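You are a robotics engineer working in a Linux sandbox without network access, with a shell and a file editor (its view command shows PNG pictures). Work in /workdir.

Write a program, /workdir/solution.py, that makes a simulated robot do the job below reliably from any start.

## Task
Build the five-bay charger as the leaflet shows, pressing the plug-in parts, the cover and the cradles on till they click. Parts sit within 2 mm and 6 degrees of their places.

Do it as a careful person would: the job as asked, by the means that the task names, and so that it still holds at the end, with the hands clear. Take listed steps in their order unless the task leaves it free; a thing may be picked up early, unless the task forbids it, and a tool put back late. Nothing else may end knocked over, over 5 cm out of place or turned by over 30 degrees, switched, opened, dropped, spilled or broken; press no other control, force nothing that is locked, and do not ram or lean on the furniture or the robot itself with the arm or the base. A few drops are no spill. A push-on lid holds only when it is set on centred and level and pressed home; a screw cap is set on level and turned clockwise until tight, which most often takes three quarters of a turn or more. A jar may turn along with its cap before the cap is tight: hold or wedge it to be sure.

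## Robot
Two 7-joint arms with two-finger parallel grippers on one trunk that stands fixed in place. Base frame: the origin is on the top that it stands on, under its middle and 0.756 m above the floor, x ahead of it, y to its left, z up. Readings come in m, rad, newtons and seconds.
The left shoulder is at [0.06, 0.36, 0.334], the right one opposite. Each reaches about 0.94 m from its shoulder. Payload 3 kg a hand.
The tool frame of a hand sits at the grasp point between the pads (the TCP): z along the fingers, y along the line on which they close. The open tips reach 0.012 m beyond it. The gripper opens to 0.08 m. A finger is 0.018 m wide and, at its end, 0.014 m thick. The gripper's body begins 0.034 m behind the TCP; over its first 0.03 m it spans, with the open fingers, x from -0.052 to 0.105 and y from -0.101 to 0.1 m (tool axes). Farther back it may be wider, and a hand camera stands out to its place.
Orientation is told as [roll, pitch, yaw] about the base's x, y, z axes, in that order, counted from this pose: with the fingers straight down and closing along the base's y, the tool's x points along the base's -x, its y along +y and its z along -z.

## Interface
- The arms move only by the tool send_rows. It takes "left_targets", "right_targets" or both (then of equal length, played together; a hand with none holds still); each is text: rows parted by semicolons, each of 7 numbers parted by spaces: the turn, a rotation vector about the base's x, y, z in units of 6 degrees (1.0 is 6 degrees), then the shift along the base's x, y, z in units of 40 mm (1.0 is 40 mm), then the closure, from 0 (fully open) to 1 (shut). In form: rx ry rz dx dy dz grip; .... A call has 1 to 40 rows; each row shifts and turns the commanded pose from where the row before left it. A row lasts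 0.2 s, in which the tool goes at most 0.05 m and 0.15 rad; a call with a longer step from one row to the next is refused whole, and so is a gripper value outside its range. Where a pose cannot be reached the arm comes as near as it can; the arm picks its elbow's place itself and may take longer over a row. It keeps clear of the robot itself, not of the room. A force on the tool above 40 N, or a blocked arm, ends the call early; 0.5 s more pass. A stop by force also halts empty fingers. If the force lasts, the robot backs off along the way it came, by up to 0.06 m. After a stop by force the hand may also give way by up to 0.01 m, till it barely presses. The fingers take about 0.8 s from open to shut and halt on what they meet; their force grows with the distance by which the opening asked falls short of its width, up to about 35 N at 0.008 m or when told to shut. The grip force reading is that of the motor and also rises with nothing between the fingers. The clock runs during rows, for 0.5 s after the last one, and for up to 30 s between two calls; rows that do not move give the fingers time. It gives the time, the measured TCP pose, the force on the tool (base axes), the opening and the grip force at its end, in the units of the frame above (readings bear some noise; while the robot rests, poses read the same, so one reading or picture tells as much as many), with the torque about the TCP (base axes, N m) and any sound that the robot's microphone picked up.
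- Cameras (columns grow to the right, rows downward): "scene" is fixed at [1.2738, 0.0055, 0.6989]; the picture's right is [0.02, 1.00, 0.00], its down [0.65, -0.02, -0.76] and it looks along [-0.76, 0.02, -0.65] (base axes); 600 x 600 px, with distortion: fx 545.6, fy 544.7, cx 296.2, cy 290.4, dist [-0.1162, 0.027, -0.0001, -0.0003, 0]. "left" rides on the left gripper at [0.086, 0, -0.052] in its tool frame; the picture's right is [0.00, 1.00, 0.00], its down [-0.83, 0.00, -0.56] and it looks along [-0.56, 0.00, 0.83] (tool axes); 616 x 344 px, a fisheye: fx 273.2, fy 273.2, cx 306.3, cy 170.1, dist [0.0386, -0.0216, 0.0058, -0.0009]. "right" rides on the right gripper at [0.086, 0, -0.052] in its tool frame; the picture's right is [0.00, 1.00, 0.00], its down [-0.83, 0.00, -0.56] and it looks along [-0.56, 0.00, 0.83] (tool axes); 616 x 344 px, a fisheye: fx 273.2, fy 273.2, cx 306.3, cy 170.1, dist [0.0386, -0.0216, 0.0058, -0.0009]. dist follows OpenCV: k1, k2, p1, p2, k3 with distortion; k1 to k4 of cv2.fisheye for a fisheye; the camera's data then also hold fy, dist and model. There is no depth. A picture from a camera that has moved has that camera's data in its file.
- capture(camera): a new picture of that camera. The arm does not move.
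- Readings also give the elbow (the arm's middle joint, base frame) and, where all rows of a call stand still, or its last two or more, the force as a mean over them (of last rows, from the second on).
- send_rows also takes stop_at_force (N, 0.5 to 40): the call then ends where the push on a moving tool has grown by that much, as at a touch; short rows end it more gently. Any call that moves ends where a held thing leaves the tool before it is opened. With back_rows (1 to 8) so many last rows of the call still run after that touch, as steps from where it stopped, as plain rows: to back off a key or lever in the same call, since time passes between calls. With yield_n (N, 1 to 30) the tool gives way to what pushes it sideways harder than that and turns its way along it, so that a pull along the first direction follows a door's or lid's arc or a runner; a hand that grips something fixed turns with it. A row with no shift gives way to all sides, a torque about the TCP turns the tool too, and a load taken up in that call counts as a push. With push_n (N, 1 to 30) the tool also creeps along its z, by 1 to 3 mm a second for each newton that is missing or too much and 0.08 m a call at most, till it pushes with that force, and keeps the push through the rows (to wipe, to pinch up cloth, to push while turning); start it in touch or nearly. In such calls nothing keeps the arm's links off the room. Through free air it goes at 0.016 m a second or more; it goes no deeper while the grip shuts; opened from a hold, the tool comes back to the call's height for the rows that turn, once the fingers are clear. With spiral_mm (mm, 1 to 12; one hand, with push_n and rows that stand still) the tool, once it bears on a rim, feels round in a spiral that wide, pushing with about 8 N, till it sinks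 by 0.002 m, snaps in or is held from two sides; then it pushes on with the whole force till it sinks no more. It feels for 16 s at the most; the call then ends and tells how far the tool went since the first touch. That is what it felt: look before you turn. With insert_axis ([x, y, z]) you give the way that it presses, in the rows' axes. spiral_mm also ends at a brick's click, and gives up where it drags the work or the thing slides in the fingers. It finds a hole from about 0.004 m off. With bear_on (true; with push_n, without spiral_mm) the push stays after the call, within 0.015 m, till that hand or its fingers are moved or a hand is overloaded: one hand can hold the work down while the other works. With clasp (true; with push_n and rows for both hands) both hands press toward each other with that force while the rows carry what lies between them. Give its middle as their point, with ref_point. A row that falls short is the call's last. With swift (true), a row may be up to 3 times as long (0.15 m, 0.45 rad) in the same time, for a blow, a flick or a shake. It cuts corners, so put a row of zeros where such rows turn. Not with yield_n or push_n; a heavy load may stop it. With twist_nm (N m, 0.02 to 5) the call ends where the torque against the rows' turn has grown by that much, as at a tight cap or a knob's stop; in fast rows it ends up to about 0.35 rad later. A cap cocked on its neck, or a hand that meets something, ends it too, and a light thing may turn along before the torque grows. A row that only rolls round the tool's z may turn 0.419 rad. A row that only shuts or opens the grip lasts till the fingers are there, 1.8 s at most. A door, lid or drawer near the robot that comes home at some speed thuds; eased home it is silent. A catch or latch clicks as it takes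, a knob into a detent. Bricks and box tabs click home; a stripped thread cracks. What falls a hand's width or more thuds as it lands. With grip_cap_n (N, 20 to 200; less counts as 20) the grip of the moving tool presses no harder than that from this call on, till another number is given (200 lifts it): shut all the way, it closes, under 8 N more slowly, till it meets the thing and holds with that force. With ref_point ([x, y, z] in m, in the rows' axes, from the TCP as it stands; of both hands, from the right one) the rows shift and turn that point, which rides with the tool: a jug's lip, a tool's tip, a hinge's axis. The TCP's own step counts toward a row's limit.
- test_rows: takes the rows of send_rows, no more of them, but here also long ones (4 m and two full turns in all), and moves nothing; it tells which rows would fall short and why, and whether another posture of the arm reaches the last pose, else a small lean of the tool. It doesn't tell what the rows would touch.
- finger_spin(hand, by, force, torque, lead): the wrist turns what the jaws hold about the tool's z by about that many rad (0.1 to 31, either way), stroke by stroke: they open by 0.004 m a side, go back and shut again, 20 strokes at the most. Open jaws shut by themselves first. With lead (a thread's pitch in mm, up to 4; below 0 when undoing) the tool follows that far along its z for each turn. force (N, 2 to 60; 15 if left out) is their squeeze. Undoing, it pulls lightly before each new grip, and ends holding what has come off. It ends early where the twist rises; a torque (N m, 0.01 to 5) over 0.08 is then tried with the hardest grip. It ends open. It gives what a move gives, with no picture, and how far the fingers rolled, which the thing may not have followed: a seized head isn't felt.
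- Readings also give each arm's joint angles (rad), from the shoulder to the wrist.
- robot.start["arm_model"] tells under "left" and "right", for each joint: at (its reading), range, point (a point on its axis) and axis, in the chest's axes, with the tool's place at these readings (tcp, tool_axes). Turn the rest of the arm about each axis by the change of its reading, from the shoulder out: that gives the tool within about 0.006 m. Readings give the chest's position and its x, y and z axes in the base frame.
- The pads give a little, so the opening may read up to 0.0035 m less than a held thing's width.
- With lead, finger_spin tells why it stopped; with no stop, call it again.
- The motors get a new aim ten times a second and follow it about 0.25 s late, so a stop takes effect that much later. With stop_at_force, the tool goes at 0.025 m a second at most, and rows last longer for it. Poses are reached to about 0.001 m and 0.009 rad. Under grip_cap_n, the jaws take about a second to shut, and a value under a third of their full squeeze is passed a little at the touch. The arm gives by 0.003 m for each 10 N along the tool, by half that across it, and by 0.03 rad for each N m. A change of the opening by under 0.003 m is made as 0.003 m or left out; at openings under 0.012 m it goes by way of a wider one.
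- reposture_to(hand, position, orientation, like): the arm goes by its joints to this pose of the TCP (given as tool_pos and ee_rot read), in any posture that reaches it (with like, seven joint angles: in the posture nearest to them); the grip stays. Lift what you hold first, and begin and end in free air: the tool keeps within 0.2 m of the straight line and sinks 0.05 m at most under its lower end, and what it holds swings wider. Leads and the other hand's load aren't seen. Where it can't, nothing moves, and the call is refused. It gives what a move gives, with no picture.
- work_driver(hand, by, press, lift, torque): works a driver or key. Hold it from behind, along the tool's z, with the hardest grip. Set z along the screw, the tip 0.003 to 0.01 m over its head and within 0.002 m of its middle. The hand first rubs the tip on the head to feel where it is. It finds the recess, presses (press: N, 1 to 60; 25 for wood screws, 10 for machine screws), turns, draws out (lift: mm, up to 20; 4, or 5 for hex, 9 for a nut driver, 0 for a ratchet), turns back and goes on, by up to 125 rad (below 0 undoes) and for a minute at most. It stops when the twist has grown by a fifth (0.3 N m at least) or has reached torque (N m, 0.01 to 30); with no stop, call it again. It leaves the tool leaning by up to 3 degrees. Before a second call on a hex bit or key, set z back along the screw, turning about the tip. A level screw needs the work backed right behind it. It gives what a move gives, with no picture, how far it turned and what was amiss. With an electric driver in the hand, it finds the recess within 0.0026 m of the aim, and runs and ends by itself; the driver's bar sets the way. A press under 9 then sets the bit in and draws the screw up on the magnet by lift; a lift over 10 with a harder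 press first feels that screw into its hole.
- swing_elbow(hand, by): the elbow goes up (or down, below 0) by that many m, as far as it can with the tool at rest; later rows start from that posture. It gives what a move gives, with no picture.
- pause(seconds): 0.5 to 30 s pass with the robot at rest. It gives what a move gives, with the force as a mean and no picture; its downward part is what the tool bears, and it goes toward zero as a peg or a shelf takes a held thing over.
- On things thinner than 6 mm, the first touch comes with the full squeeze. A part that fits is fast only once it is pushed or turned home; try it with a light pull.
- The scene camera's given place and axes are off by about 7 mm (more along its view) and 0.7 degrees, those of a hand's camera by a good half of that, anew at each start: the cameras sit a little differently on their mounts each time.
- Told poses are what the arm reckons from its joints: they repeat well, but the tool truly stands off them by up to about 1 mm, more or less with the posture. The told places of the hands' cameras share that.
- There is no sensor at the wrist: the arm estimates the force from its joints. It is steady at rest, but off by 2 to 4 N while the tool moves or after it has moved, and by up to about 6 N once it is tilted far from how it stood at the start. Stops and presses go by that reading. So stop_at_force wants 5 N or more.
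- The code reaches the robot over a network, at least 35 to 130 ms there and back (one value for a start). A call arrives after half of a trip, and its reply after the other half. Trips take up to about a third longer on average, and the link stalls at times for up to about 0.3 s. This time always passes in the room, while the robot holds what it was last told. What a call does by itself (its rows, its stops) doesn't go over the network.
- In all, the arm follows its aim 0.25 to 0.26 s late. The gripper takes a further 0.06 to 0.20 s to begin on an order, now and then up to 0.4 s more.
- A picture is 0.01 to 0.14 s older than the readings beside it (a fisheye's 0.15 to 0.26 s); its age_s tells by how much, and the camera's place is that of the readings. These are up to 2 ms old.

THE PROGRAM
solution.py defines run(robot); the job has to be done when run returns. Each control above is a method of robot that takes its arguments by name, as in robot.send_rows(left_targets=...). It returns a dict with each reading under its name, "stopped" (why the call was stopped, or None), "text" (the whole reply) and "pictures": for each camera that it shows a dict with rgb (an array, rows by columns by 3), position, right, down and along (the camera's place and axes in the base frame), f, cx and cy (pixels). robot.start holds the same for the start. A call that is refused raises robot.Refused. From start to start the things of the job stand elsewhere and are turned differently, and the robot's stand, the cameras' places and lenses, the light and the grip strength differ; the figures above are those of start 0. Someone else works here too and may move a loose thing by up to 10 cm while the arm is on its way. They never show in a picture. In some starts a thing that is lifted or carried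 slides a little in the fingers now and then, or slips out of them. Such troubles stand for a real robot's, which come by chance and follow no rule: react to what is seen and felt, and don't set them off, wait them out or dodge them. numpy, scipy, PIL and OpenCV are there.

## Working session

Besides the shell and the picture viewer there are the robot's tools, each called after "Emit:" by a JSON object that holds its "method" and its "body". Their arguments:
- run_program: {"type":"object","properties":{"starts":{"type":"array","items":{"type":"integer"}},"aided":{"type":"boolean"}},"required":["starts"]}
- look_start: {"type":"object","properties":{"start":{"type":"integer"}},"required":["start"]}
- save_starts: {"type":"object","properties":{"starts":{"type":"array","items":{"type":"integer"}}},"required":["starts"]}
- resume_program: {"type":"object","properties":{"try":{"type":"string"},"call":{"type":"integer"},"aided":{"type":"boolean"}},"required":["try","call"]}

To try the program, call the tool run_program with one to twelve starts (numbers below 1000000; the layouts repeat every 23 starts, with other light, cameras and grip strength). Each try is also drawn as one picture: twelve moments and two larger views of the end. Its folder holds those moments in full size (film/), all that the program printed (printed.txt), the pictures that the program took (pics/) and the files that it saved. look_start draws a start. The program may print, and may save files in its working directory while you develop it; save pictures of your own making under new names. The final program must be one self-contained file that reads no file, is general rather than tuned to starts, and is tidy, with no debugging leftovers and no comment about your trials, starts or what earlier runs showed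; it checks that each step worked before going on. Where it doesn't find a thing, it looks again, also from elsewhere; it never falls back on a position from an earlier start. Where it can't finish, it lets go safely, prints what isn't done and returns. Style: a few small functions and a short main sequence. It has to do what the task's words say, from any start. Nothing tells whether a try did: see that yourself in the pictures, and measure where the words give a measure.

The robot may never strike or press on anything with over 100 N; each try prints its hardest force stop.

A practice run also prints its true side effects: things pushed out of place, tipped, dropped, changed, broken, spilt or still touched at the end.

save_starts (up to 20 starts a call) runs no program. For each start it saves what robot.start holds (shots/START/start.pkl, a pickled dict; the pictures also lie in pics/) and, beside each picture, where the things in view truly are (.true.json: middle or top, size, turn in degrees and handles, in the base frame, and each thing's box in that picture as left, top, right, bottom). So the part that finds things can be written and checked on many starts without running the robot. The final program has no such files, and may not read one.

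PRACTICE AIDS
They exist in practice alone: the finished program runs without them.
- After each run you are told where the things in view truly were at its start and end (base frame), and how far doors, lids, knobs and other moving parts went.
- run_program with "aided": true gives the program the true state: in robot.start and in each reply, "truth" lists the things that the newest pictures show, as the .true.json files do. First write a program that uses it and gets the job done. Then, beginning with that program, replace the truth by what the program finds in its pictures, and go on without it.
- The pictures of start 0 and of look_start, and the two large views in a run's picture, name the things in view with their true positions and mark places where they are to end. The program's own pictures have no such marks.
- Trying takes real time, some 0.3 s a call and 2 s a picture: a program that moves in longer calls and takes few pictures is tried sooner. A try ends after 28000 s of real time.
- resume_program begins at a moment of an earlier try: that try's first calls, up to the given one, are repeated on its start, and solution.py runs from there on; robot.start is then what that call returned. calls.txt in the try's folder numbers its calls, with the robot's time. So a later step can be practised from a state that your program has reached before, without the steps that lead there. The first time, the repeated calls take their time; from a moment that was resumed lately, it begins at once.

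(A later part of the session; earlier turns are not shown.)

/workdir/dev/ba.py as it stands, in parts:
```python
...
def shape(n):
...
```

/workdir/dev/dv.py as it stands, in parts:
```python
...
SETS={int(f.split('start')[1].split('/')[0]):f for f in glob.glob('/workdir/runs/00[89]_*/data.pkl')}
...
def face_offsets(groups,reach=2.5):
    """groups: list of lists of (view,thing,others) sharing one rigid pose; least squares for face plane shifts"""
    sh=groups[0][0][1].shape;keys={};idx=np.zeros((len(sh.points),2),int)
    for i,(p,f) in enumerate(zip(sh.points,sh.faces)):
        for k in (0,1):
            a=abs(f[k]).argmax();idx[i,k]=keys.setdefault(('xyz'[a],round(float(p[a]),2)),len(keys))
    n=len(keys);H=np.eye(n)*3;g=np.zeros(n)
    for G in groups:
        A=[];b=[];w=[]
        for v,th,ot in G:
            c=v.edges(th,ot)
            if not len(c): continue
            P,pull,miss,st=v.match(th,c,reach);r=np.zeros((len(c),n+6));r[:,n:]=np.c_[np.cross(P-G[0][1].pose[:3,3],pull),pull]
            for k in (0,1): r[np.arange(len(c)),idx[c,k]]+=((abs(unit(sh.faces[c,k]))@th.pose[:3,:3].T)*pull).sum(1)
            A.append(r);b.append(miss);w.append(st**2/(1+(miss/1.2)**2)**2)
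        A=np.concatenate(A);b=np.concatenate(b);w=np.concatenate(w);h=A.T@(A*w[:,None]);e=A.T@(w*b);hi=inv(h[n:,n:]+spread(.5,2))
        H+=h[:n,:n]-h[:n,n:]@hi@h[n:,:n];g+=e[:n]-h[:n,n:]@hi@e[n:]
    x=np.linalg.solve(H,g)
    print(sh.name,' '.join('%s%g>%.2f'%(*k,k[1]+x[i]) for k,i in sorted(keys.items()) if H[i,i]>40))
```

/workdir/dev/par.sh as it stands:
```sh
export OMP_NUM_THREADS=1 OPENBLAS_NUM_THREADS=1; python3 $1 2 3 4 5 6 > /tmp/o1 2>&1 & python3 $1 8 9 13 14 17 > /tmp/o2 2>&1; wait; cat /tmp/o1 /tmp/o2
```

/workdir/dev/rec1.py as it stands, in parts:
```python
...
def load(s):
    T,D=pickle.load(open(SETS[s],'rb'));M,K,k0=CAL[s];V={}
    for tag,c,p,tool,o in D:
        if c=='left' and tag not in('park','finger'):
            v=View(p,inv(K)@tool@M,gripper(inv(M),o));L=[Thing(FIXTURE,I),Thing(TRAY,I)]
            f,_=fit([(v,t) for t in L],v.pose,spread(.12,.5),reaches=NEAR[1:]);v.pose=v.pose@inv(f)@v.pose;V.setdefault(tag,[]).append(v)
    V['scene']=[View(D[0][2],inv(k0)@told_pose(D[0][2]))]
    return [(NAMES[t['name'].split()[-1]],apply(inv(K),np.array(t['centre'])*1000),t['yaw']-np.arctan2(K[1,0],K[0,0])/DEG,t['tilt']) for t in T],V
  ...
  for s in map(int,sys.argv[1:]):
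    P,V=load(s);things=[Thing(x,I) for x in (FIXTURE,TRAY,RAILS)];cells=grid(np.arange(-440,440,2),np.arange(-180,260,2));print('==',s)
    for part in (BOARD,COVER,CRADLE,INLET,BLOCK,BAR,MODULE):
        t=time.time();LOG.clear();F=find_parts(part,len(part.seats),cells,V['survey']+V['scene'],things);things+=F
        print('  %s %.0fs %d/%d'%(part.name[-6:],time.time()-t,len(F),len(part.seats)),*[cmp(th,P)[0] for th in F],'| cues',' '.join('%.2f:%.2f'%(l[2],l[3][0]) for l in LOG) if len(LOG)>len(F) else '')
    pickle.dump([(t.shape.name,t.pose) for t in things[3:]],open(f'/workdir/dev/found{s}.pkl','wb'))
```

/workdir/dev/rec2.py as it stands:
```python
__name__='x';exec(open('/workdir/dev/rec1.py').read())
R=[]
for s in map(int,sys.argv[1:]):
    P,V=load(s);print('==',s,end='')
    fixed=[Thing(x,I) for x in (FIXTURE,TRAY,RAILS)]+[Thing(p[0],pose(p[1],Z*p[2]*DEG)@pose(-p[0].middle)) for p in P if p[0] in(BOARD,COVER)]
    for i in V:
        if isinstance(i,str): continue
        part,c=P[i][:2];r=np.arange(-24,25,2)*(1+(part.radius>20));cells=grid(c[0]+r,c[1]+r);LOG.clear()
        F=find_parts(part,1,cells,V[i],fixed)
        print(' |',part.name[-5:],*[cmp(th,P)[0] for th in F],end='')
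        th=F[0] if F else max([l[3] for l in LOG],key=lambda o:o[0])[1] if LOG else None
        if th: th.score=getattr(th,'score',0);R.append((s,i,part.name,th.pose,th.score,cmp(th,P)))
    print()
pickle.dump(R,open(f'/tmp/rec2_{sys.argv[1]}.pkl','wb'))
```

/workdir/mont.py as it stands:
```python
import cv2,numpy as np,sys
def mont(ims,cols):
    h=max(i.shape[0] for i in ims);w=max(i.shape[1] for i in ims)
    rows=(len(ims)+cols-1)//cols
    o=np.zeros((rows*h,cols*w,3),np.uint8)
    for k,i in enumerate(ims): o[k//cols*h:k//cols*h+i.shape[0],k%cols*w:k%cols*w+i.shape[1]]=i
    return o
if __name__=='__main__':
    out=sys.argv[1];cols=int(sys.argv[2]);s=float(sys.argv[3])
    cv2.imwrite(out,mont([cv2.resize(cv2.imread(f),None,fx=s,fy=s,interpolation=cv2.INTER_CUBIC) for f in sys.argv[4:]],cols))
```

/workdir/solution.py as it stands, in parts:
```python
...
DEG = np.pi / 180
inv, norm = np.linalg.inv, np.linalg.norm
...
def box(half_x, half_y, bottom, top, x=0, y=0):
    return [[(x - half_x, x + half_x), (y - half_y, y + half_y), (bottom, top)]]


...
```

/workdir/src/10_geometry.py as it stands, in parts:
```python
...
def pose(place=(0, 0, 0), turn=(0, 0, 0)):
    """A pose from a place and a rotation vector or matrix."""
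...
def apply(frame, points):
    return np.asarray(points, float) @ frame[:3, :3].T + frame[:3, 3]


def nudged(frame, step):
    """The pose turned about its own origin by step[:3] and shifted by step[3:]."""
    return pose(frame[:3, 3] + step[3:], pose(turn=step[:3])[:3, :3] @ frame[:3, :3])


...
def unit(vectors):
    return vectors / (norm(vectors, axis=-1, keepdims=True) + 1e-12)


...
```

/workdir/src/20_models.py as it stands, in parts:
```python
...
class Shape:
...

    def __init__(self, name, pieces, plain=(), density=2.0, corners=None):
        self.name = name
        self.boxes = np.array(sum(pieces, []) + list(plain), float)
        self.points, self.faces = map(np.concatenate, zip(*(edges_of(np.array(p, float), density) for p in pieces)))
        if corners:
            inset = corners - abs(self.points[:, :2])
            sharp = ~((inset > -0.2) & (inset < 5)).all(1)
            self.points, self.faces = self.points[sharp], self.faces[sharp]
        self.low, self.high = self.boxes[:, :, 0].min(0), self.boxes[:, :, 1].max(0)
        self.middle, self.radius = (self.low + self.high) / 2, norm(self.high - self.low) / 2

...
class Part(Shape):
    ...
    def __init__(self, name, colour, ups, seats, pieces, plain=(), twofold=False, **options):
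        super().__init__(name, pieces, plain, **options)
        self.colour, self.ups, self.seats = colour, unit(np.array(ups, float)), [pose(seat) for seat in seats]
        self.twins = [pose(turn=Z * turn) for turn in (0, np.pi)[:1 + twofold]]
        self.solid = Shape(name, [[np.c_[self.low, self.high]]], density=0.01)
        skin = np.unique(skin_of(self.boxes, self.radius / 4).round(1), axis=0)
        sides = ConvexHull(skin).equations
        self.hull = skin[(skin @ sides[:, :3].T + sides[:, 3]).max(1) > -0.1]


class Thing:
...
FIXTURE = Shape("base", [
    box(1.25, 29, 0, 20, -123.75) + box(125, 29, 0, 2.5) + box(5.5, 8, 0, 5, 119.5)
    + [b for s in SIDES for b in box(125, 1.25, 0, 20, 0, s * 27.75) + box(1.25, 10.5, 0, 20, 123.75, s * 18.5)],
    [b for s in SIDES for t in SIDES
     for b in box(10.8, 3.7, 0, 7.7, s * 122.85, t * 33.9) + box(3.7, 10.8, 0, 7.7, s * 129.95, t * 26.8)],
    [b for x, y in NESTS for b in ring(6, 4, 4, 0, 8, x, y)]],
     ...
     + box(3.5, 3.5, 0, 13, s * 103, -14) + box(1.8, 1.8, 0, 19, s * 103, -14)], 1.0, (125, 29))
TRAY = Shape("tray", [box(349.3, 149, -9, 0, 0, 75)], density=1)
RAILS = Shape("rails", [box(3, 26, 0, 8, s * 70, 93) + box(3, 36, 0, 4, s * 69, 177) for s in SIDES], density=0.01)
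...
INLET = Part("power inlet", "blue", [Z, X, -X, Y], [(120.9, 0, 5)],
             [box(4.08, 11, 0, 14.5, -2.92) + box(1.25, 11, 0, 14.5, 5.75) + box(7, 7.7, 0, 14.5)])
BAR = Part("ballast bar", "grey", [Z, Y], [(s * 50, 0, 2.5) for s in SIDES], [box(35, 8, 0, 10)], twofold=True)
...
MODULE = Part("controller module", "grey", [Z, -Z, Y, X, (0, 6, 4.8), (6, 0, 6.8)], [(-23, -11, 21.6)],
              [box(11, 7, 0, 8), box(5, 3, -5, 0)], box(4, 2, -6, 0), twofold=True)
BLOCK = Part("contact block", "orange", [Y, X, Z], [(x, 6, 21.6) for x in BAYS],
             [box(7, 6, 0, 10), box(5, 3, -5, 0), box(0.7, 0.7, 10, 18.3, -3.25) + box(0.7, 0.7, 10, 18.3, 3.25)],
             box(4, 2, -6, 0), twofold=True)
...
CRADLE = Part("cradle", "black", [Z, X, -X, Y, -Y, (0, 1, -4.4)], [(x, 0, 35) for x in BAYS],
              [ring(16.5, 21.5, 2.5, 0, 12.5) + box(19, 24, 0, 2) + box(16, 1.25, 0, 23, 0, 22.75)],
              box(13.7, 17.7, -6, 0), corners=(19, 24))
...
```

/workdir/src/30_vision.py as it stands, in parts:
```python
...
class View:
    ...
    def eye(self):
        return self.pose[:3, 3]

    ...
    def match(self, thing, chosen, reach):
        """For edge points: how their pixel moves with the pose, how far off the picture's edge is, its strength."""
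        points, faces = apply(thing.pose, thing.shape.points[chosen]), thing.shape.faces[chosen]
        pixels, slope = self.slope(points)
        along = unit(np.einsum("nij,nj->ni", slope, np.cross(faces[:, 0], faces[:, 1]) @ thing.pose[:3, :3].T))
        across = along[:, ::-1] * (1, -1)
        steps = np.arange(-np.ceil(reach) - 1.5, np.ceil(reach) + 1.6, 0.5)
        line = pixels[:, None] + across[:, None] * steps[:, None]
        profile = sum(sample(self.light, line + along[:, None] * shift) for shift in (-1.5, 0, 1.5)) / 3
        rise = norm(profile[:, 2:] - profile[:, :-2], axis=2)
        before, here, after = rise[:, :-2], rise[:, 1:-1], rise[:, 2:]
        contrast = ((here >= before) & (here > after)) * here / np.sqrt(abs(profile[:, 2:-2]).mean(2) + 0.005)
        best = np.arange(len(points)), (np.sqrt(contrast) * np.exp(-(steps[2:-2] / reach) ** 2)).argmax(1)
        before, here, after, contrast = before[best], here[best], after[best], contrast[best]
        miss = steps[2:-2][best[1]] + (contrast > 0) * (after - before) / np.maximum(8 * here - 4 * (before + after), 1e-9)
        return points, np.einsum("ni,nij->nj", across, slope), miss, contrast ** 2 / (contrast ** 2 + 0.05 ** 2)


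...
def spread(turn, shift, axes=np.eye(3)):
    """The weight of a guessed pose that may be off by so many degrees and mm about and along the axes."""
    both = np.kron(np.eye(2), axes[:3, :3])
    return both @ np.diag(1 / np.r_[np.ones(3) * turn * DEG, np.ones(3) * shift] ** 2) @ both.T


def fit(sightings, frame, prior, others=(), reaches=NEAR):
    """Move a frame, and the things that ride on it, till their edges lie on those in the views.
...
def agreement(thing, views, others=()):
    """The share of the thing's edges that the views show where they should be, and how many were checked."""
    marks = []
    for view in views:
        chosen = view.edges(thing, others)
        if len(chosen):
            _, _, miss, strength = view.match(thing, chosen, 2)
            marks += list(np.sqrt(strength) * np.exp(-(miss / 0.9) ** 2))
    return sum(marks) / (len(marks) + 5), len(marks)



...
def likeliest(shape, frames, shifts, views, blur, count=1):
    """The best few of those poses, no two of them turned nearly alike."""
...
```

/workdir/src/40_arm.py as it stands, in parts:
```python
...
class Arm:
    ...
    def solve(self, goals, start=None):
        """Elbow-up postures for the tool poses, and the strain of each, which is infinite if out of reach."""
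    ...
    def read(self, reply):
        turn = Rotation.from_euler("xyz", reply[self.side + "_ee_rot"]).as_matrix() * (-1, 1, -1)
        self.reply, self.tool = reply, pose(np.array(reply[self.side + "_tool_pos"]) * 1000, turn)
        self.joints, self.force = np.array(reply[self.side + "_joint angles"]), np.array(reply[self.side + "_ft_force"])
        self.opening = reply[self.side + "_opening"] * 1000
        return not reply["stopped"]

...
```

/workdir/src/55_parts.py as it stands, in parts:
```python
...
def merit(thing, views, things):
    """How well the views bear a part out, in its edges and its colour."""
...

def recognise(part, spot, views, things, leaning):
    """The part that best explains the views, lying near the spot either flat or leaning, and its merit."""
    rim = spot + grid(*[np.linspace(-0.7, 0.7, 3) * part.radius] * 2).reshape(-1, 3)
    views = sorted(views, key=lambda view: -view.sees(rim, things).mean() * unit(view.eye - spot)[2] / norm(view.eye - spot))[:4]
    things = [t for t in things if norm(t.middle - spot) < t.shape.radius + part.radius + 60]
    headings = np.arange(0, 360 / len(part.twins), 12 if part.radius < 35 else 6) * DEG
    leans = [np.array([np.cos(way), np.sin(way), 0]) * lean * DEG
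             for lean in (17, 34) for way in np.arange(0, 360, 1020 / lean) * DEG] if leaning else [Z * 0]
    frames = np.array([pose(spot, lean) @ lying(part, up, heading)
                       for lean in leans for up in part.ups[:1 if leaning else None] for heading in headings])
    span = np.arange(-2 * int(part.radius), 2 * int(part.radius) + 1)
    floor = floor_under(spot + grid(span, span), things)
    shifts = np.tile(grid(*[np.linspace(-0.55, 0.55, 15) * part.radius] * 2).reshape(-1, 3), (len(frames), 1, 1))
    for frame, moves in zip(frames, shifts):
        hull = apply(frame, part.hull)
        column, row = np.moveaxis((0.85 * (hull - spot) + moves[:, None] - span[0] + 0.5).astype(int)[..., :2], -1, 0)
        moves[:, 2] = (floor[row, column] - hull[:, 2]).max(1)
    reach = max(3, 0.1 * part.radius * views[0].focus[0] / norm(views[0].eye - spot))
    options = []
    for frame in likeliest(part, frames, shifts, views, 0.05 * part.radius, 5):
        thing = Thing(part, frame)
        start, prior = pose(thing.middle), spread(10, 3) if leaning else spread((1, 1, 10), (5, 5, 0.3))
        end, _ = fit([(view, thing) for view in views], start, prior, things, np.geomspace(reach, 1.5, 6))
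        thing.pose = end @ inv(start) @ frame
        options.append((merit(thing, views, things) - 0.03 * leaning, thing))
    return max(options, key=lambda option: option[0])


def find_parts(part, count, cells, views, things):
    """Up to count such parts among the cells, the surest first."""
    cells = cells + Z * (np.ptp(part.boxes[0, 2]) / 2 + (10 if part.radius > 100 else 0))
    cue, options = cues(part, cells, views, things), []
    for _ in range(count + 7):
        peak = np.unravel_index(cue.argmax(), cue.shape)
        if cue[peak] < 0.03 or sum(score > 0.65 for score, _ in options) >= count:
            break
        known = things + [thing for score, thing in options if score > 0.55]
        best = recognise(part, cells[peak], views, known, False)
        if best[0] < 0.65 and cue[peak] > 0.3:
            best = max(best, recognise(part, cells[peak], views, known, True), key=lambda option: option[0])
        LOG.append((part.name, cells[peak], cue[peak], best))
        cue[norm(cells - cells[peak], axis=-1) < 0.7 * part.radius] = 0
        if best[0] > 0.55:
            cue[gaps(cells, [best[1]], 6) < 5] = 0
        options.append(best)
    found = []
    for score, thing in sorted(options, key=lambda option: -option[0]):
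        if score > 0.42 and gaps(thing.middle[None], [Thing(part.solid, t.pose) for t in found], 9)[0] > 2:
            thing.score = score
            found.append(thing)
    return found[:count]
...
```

View /workdir/v/a.png

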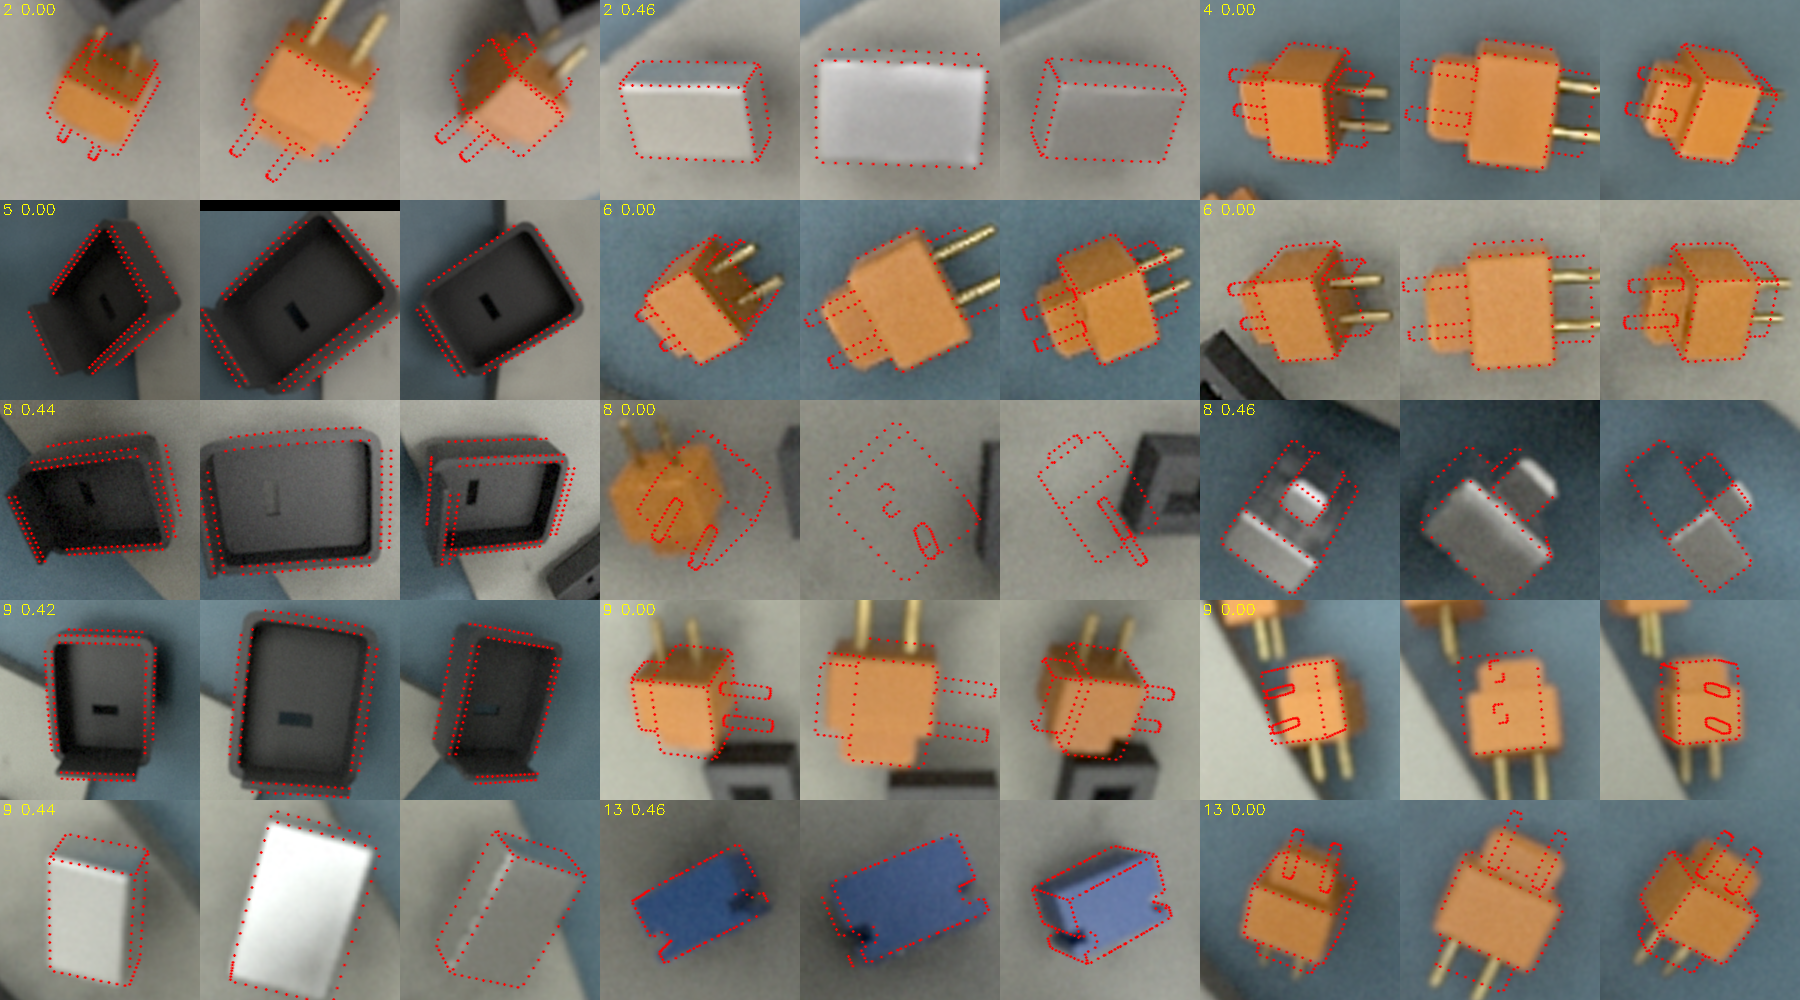

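```bash
cd /workdir && python3 - <<'E'
import re
p='/workdir/src/55_parts.py';s=open(p).read()
s=s.replace("np.arange(0, 360 / len(part.twins), 12","np.arange(0, 360, 12")
s=s.replace('''                       for lean in leans for up in part.ups[:1 if leaning else None] for heading in headings])''','''                       for lean in leans for up in part.ups[:1 if leaning else None] for heading in headings
                       if heading < 3.14 or abs(up[2]) < 1 or len(part.twins) == 1])''')
a=s.index("    reach = max(3");b=s.index("def find_parts")
s=s[:a]+'''    options = [settle(part, frame, views, things, leaning)
               for frame in likeliest(part, frames, shifts, views, 0.05 * part.radius, 6)]
    return max(((merit(thing, views, things) - 0.04 * leaning, thing) for thing in options), key=lambda option: option[0])


'''+s[b:]
s=s.replace('''def recognise(''','''def settle(part, frame, views, things, leaning):
    """Refine a rough pose, by ever finer trials and then by a fit."""
    free = (leaning, leaning, 1)
    turns = np.array(list(itertools.product(*[range(-n, n + 1) for n in free]))) * min(5, 200 / part.radius) * DEG
    shifts = np.array(list(itertools.product(range(-3, 4), range(-3, 4), range(-2 * leaning, 2 * leaning + 1))))
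    for scale in (1, 0.5):
        frames = np.array([nudged(frame @ pose(part.middle), np.r_[turn * scale, 0, 0, 0]) for turn in turns])
        step = 0.04 * part.radius * scale
        frame = likeliest(part, frames @ pose(-part.middle), shifts * step, views, 0.6 * step)[0]
    thing, prior = Thing(part, frame), spread(10, 3) if leaning else spread((0.5, 0.5, 10), (5, 5, 0.2))
    middle, _ = fit([(view, thing) for view in views], frame @ pose(part.middle), prior, things, (4, 3, 3, 2.5, 2.5))
    return Thing(part, middle @ pose(-part.middle))


def recognise(''')
open(p,'w').write(s)
p='/workdir/src/30_vision.py';s=open(p).read()
s=s.replace('''            _, _, miss, strength = view.match(thing, chosen, 2)
            marks += list(np.sqrt(strength) * np.exp(-(miss / 0.9) ** 2))
''','''            _, pull, miss, strength = view.match(thing, chosen, 2.5)
            left = miss
            for _ in range(3):  # the camera may stand a little off its reckoned place
                trust = strength * np.exp(-(left / 2) ** 2) / len(miss)
                left = miss - pull @ np.linalg.solve(pull.T * trust @ pull + 0.2 * np.eye(3), pull.T * trust @ miss)
            marks += list(np.sqrt(strength) * np.exp(-left ** 2))
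''')
s=s.replace('''        points, faces = apply(thing.pose, thing.shape.points[chosen]), thing.shape.faces[chosen]
''','''        faces = thing.shape.faces[chosen]
        points = apply(thing.pose, thing.shape.points[chosen] + thing.shape.bevel * unit(faces).sum(1))
''')
open(p,'w').write(s)
p='/workdir/src/20_models.py';s=open(p).read()
s=s.replace('''corners=None):
        self.name = name''','''corners=None, bevel=0.0):
        self.name, self.bevel = name, bevel''').replace("plain, **options)","plain, bevel=0.12, **options)")
open(p,'w').write(s)
E
bash dev/par.sh dev/rec2.py
cat > dev/rec4.py <<'E'
__name__='x';exec(open('/workdir/dev/rec1.py').read())
R=pickle.load(open('/tmp/rec2_2.pkl','rb'))+pickle.load(open('/tmp/rec2_8.pkl','rb'));C={s:load(s) for s in SETS}
for part in (INLET,CRADLE,BAR,BLOCK,MODULE):
    r=[x for x in R if x[2]==part.name and '!' not in x[5][0]]
    face_offsets([[(v,Thing(part,F),[])] for s,i,n,F,sc,c in r for v in C[s][1][i]])
    e=np.array([x[5][1] for x in r]);print('   err',e.mean(0),e.std(0))
for sh in (FIXTURE,TRAY): face_offsets([[(v,Thing(sh,I),[]) for v in C[s][1]['survey']+C[s][1]['kit']] for s in C])
E
python3 dev/rec4.py
```

```text
== 2 | inlet 0.72 | radle 0.71 | radle 0.65 | t bar 0.71 | block 0.62 | block 0.74 | odule 0.57
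== 3 | inlet 0.79 | radle 0.59 | radle 0.72 | t bar 0.75 | block 0.70 | block 0.74 !![[1.  0.4 0.2] dy88 dt-0 t90] | odule 0.65
== 4 | inlet 0.77 | radle 0.68 | radle 0.70 | t bar 0.63 | block 0.70 | block 0.69 | odule 0.63
== 5 | inlet 0.71 | radle 0.60 | radle 0.46 | t bar 0.67 | block 0.68 | block 0.74 | odule 0.63
== 6 | inlet 0.80 | radle 0.57 | radle 0.73 | t bar 0.76 | block 0.68 | block 0.68 | odule 0.68
== 8 | inlet 0.65 | radle 0.57 | radle 0.58 | t bar 0.63 | block | block 0.61 | odule 0.49 !![[ 0.6 -0.1  0.1] dy82 dt-0 t90]
== 9 | inlet 0.83 | radle 0.59 | radle 0.56 | t bar 0.61 | block 0.69 | block 0.74 | odule 0.54
== 13 | inlet 0.66 | radle 0.66 | radle 0.66 | t bar 0.71 | block 0.60 | block 0.70 | odule 0.53
== 14 | inlet 0.81 | radle 0.61 | radle 0.76 | t bar 0.87 | block 0.72 | block 0.71 | odule 0.56
== 17 | inlet 0.68 | radle 0.58 | radle 0.61 | t bar 0.61 | block 0.69 | block 0.71 | odule 0.58
power inlet x-7>-7.03 x1.16>1.22 x4.5>4.42 x7>7.03 y-11>-11.14 y-7.7>-7.72 y7.7>7.73 y11>11.13 z0>0.08 z14.5>14.41
   err [-0.09 -0.2   0.69  0.    0.33] [0.39 0.55 0.57 0.42 0.51]Traceback (most recent call last):
  File "/workdir/dev/rec4.py", line 5, in <module>
    face_offsets([[(v,Thing(part,F),[])] for s,i,n,F,sc,c in r for v in C[s][1][i]])
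    ~~~~~~~~~~~~^^^^^^^^^^^^^^^^^^^^^^^^^^^^^^^^^^^^^^^^^^^^^^^^^^^^^^^^^^^^^^^^^^^^
  File "<string>", line 37, in face_offsets
ValueError: need at least one array to concatenate
```

```bash
cd /workdir && sed -i 's/^        A=np.concatenate(A)/        if not A: continue\n        A=np.concatenate(A)/' dev/dv.py && python3 dev/rec4.py; python3 dev/rec3.py "0<sc<.585"
```

```text
power inlet x-7>-7.03 x1.16>1.22 x4.5>4.42 x7>7.03 y-11>-11.14 y-7.7>-7.72 y7.7>7.73 y11>11.13 z0>0.08 z14.5>14.41
   err [-0.09 -0.2   0.69  0.    0.33] [0.39 0.55 0.57 0.42 0.51]
cradle x-19>-19.07 x-16.5>-16.35 x16.5>16.37 x19>19.10 y-24>-24.08 y-21.5>-21.33 y21.5>21.53 y24>23.97 z0>-0.08 z12.5>12.47 z23>23.06
   err [-0.28 -0.13  0.48 -0.03  0.16] [0.41 0.45 0.44 0.32 0.4 ]
ballast bar x-35>-35.12 x35>35.11 y-8>-8.05 y8>8.03 z0>0.06 z10>9.99
   err [-0.07 -0.21  0.63 -0.03  0.4 ] [0.33 0.43 0.38 0.29 0.47]
contact block x-7>-6.90 x-5>-5.05 x-3.95>-3.85 x-2.55>-2.58 x2.55>2.58 x3.95>3.86 x5>5.03 x7>6.90 y-6>-5.95 y-3>-3.07 y-0.7>-0.37 y0.7>0.73 y3>2.99 y6>5.74 z-5>-5.05 z0>0.05 z10>10.00 z18.3>18.33
   err [-0.11 -0.22  0.58 -0.01  0.09] [0.34 0.66 0.36 0.54 0.48]
controller module x-11>-10.88 x-5>-5.07 x5>5.13 x11>10.83 y-7>-6.87 y3>3.12 y7>6.80 z-5>-5.13 z0>-0.05 z8>8.04
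   err [-0.1  -0.23  0.46  0.23  0.43] [0.59 0.46 0.35 0.45 0.92]
base x-133.65>-133.68 x-126.25>-126.35 x-125>-124.93 x-122.5>-122.36 x-112.05>-111.95 x112.05>112.23 x114>114.08 x122.5>122.42 x125>125.05 x126.25>126.50 x133.65>133.75 x170>170.07 x174>174.07 x186>186.23 x190>190.12 x228>228.02 x232>232.00 x244>244.05 x248>248.12 x290>289.63 x294>293.70 x306>306.17 x310>308.98 y-37.6>-37.68 y-30.2>-30.31 y-29>-28.98 y-26.5>-26.53 y-23>-22.99 y-19>-18.97 y-16>-16.07 y-11>-10.97 y-8>-7.99 y-7>-6.98 y8>8.03 y16>15.99 y26.5>26.34 y29>28.89 y30.2>30.35 y37>37.01 y37.6>37.64 y41>41.04 y49>49.15 y53>53.08 z0>0.02 z5>5.18 z7.7>7.59 z8>8.08 z20>19.90
tray x-349.3>-349.34 x349.3>349.32 y-74>-74.23 y224>224.27
```

View /workdir/v/a.png

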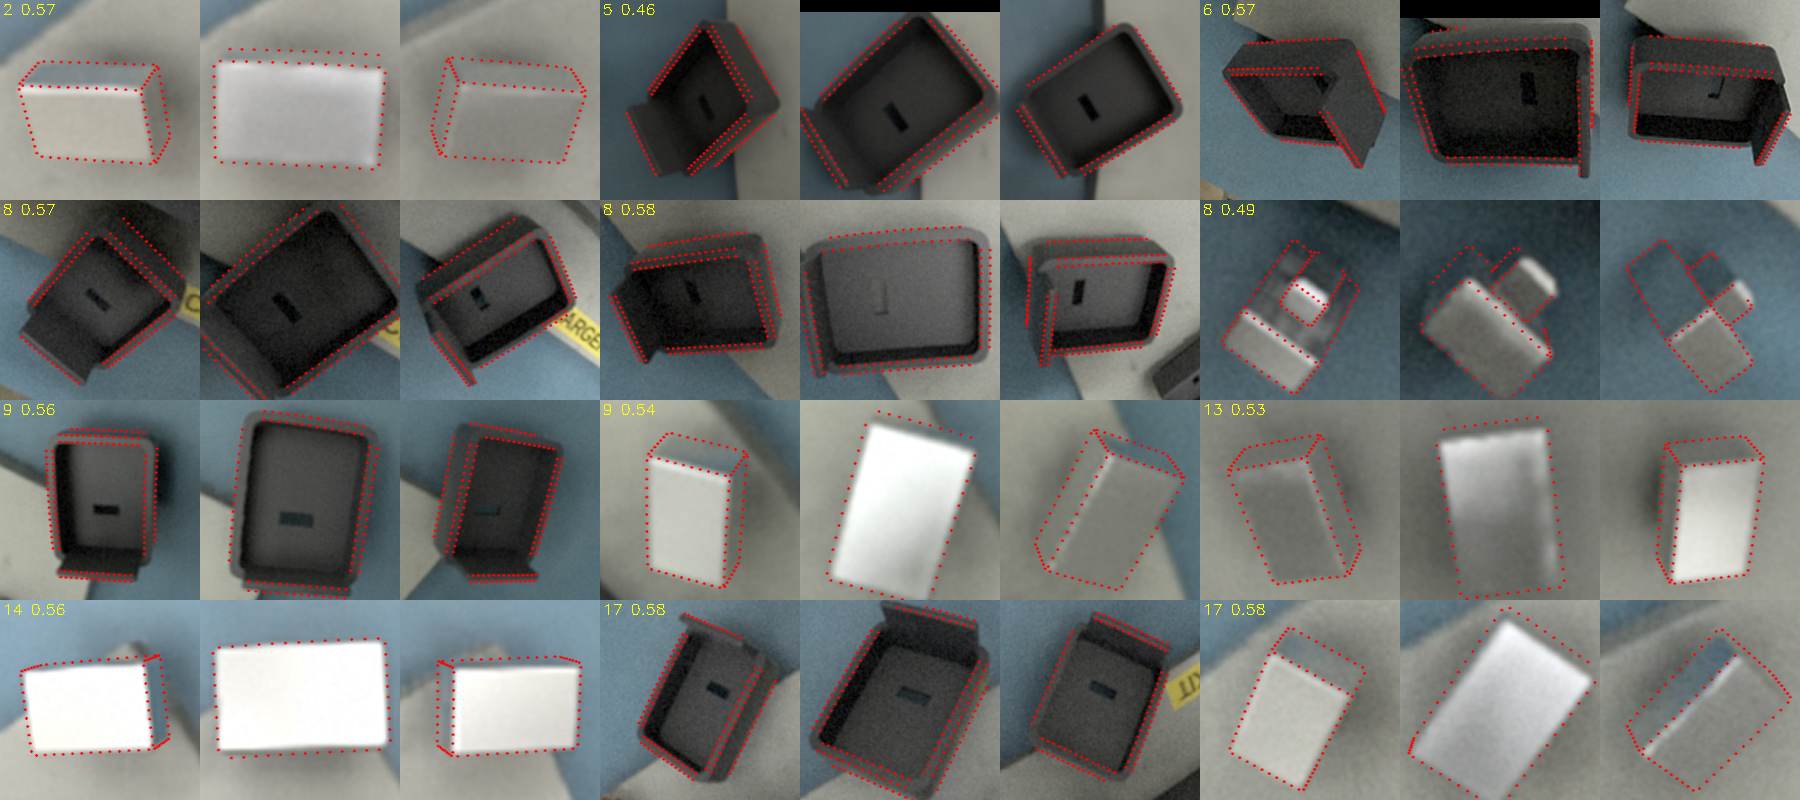

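```bash
cd /workdir && python3 - <<'E'
p='/workdir/src/20_models.py';s=open(p).read()
s=s.replace("plain, bevel=0.12, **options)","plain, **options)").replace("box(4, 2, -6, 0), twofold=True)","box(4, 2, -6, 0), twofold=True, bevel=0.22)").replace("box(349.3, 149,","box(349.3, 149.25,")
open(p,'w').write(s)
p='/workdir/dev/rec1.py';s=open(p).read()
s=s.replace("""'| cues',' '.join('%.2f:%.2f'%(l[2],l[3][0]) for l in LOG) if len(LOG)>len(F) else '')""","""'| false',*['%.2f:%.2f%s'%(l[2],l[3][0],l[3][1].middle.round().astype(int)) for l in LOG if l[3][0]>.42 and min(norm(p[1]-l[3][1].middle) for p in P if p[0] is part)>8][:3],end=';')""").replace("print('==',s)","print('\\n==',s,end='')")
open(p,'w').write(s)
E
bash dev/par.sh dev/rec1.py | sed 's/| false;/;/g'
```

```text
== 2   board 6s 1/1 0.71 | false 0.38:0.51[  0 105  12];  cover 6s 1/1 0.62 !![[ 2.   0.6 -3. ] dy-0 dt0 t0] ;  cradle 15s 5/5 0.80 0.76 0.68 0.68 0.62 | false 0.61:0.46[-16   8  16] 0.61:0.44[102  -3  12];   inlet 2s 1/1 0.78 ;   block 15s 5/5 0.62 0.61 0.57 0.55 0.52 ;  st bar 5s 2/2 0.67 0.57 !![[ 0.4 -5.5  0.4] dy1 dt0 t0] | false 0.18:0.48[ 41 154  25] 0.15:0.45[235 166   8] 0.14:0.43[-71 151  28];  module 2s 1/1 0.72 ;
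== 3   board 3s 1/1 0.82 ;  cover 2s 1/1 0.67 ;  cradle 14s 5/5 0.82 0.81 0.81 0.78 0.64 | false 0.57:0.43[30 -2 12];   inlet 2s 1/1 0.86 ;   block 3s 5/5 0.74 0.73 0.71 0.70 0.66 !![[0.9 0.5 0.3] dy-42 dt-0 t90] ;  st bar 5s 2/2 0.75 0.64 !![[ 0.6 -5.4  0.5] dy0 dt0 t0] | false 0.16:0.53[271  45   5] 0.15:0.44[-142  279   -1] 0.14:0.50[-190  136   15];  module 2s 1/1 0.67 ;
== 4   board 4s 1/1 0.78 ;  cover 6s 1/1 0.63 !![[ 1.5 -0.5 -2.5] dy180 dt0 t0] ;  cradle 15s 5/5 0.82 0.79 0.78 0.73 0.64 | false 0.57:0.43[-89   4  28] 0.55:0.46[-70   8  15] 0.54:0.42[ 79 179  30];   inlet 2s 1/1 0.87 ;   block 4s 5/5 0.71 0.71 0.69 0.68 0.66 !![[-0.2 -0.   0.1] dy-80 dt-0 t90] ;  st bar 3s 2/2 0.75 0.67 !![[-3.9  2.7  0.1] dy-0 dt0 t0] ;  module 7s 1/1 0.64 | false 0.32:0.45[278 -18  15] 0.22:0.50[290 -12   9] 0.22:0.50[-47 158  27];
== 5   board 2s 1/1 0.76 ;  cover 6s 1/1 0.60 !![[ 1.5 -0.9 -2.5] dy-180 dt0 t0] ;  cradle 17s 5/5 0.69 0.68 !![[ 0.1 -1.7 -3.9] dy1 dt167 t0] 0.65 0.55 0.45 | false 0.76:0.44[87  3 32];   inlet 2s 1/1 0.74 ;   block 16s 5/5 0.61 0.60 0.55 0.54 0.52 ;  st bar 4s 2/2 0.74 0.69 | false 0.12:0.44[-169  258   -1];  module 6s 1/1 0.61 | false 0.21:0.46[-192  257   -2];
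== 6   board 2s 1/1 0.83 ;  cover 6s 1/1 0.62 !![[ 0.5 -0.3 -3.1] dy180 dt0 t0] ;  cradle 5s 5/5 0.85 0.84 0.80 0.79 0.67 ;   inlet 2s 1/1 0.87 ;   block 3s 5/5 0.72 0.72 0.71 0.69 0.69 ;  st bar 3s 2/2 0.83 0.80 | false 0.17:0.44[-188  169   15];  module 2s 1/1 0.74 ;
== 8   board 4s 1/1 0.71 ;  cover 6s 1/1 0.59 !![[ 0.8 -1.1 -2.4] dy180 dt0 t0] | false 0.16:0.54[-43 177  10];  cradle 16s 5/5 0.70 0.69 0.68 0.65 0.63 | false 0.66:0.45[-46 -16  30] 0.65:0.51[81 10 19] 0.64:0.53[43 10 19];   inlet 2s 1/1 0.84 ;   block 12s 5/5 0.69 0.69 0.66 0.59 0.59 ;  st bar 5s 2/2 0.82 0.60 !![[1.2 4.6 0.2] dy0 dt0 t0] | false 0.14:0.43[180 135  15] 0.14:0.49[-164  142   15] 0.13:0.44[176 130  15];  module 5s 1/1 0.63 !![[-0.9 -5.9  0.1] dy7 dt0 t90] | false 0.21:0.44[229 258  -2] 0.20:0.47[  0 167  21] 0.19:0.45[287  53  14];
== 9   board 2s 1/1 0.77 ;  cover 6s 1/1 0.55 !![[ 0.8  0.  -2.6] dy1 dt1 t0] ;  cradle 15s 5/5 0.73 0.70 0.67 0.58 0.53 | false 0.69:0.43[-7  5 27] 0.62:0.44[ 6 -4 12];   inlet 2s 1/1 0.78 ;   block 15s 5/5 0.66 !![[ 0.1 -0.1  1. ] dy-60 dt0 t90] 0.63 0.58 0.56 0.56 ;  st bar 3s 2/2 0.78 0.69 | false 0.17:0.46[-207  132    5];  module 6s 1/1 0.57 ;
== 13   board 3s 1/1 0.75 ;  cover 2s 1/1 0.65 ;  cradle 15s 5/5 0.66 0.66 0.64 0.62 0.54 | false 0.64:0.44[60  3 29] 0.61:0.43[31 -4 12];   inlet 2s 1/1 0.80 ;   block 15s 5/5 0.66 0.62 0.61 0.58 0.50 !![[-1.1 -3.4  1. ] dy3 dt27 t77] ;  st bar 5s 2/2 0.66 0.58 | false 0.12:0.43[-231  125   15];  module 8s 1/1 0.55 | false 0.29:0.46[-75 154   8];
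== 14   board 2s 1/1 0.83 ;  cover 6s 1/1 0.58 !![[ 2.  -0.6 -2.5] dy-0 dt1 t0] | false 0.14:0.47[-10   4  17];  cradle 5s 5/5 0.80 0.78 0.77 0.73 0.72 ;   inlet 9s 1/1 0.64 | false 0.34:0.43[-91 -80   7];   block 13s 5/5 0.69 0.67 0.65 0.60 0.58 !![[ 0.6 -0.6  0.9] dy80 dt-0 t90] ;  st bar 5s 2/2 0.62 !![[ 6.1 -1.2  0.8] dy-0 dt0 t0] 0.59 !![[-9.3 -1.3  0.9] dy0 dt0 t0] | false 0.18:0.59[221 125   5] 0.16:0.48[-194  155   15] 0.14:0.44[236 126  15];  module 5s 1/1 0.59 | false 0.24:0.48[335 -62   6] 0.21:0.44[290  43  15] 0.20:0.42[292 -13  14];
== 17   board 2s 1/1 0.77 ;  cover 2s 1/1 0.68 !![[ 1.4 -1.1 -2.2] dy-180 dt1 t0] ;  cradle 15s 5/5 0.71 0.68 0.65 0.61 !![[-0.   0.8 -4.1] dy-1 dt167 t0] 0.60 | false 0.69:0.42[-397  -53    0];   inlet 2s 1/1 0.71 ;   block 11s 5/5 0.64 0.63 0.61 0.60 0.60 | false 0.49:0.42[372  76   3];  st bar 5s 2/2 0.59 !![[-0.8 -7.4  0.6] dy-0 dt0 t0] 0.57 | false 0.20:0.42[-165  166    5] 0.16:0.48[212 197  15] 0.15:0.43[-149  255   -1];  module 5s 1/1 0.62 | false 0.26:0.46[-140  254   -2] 0.23:0.47[214 226   3];
```

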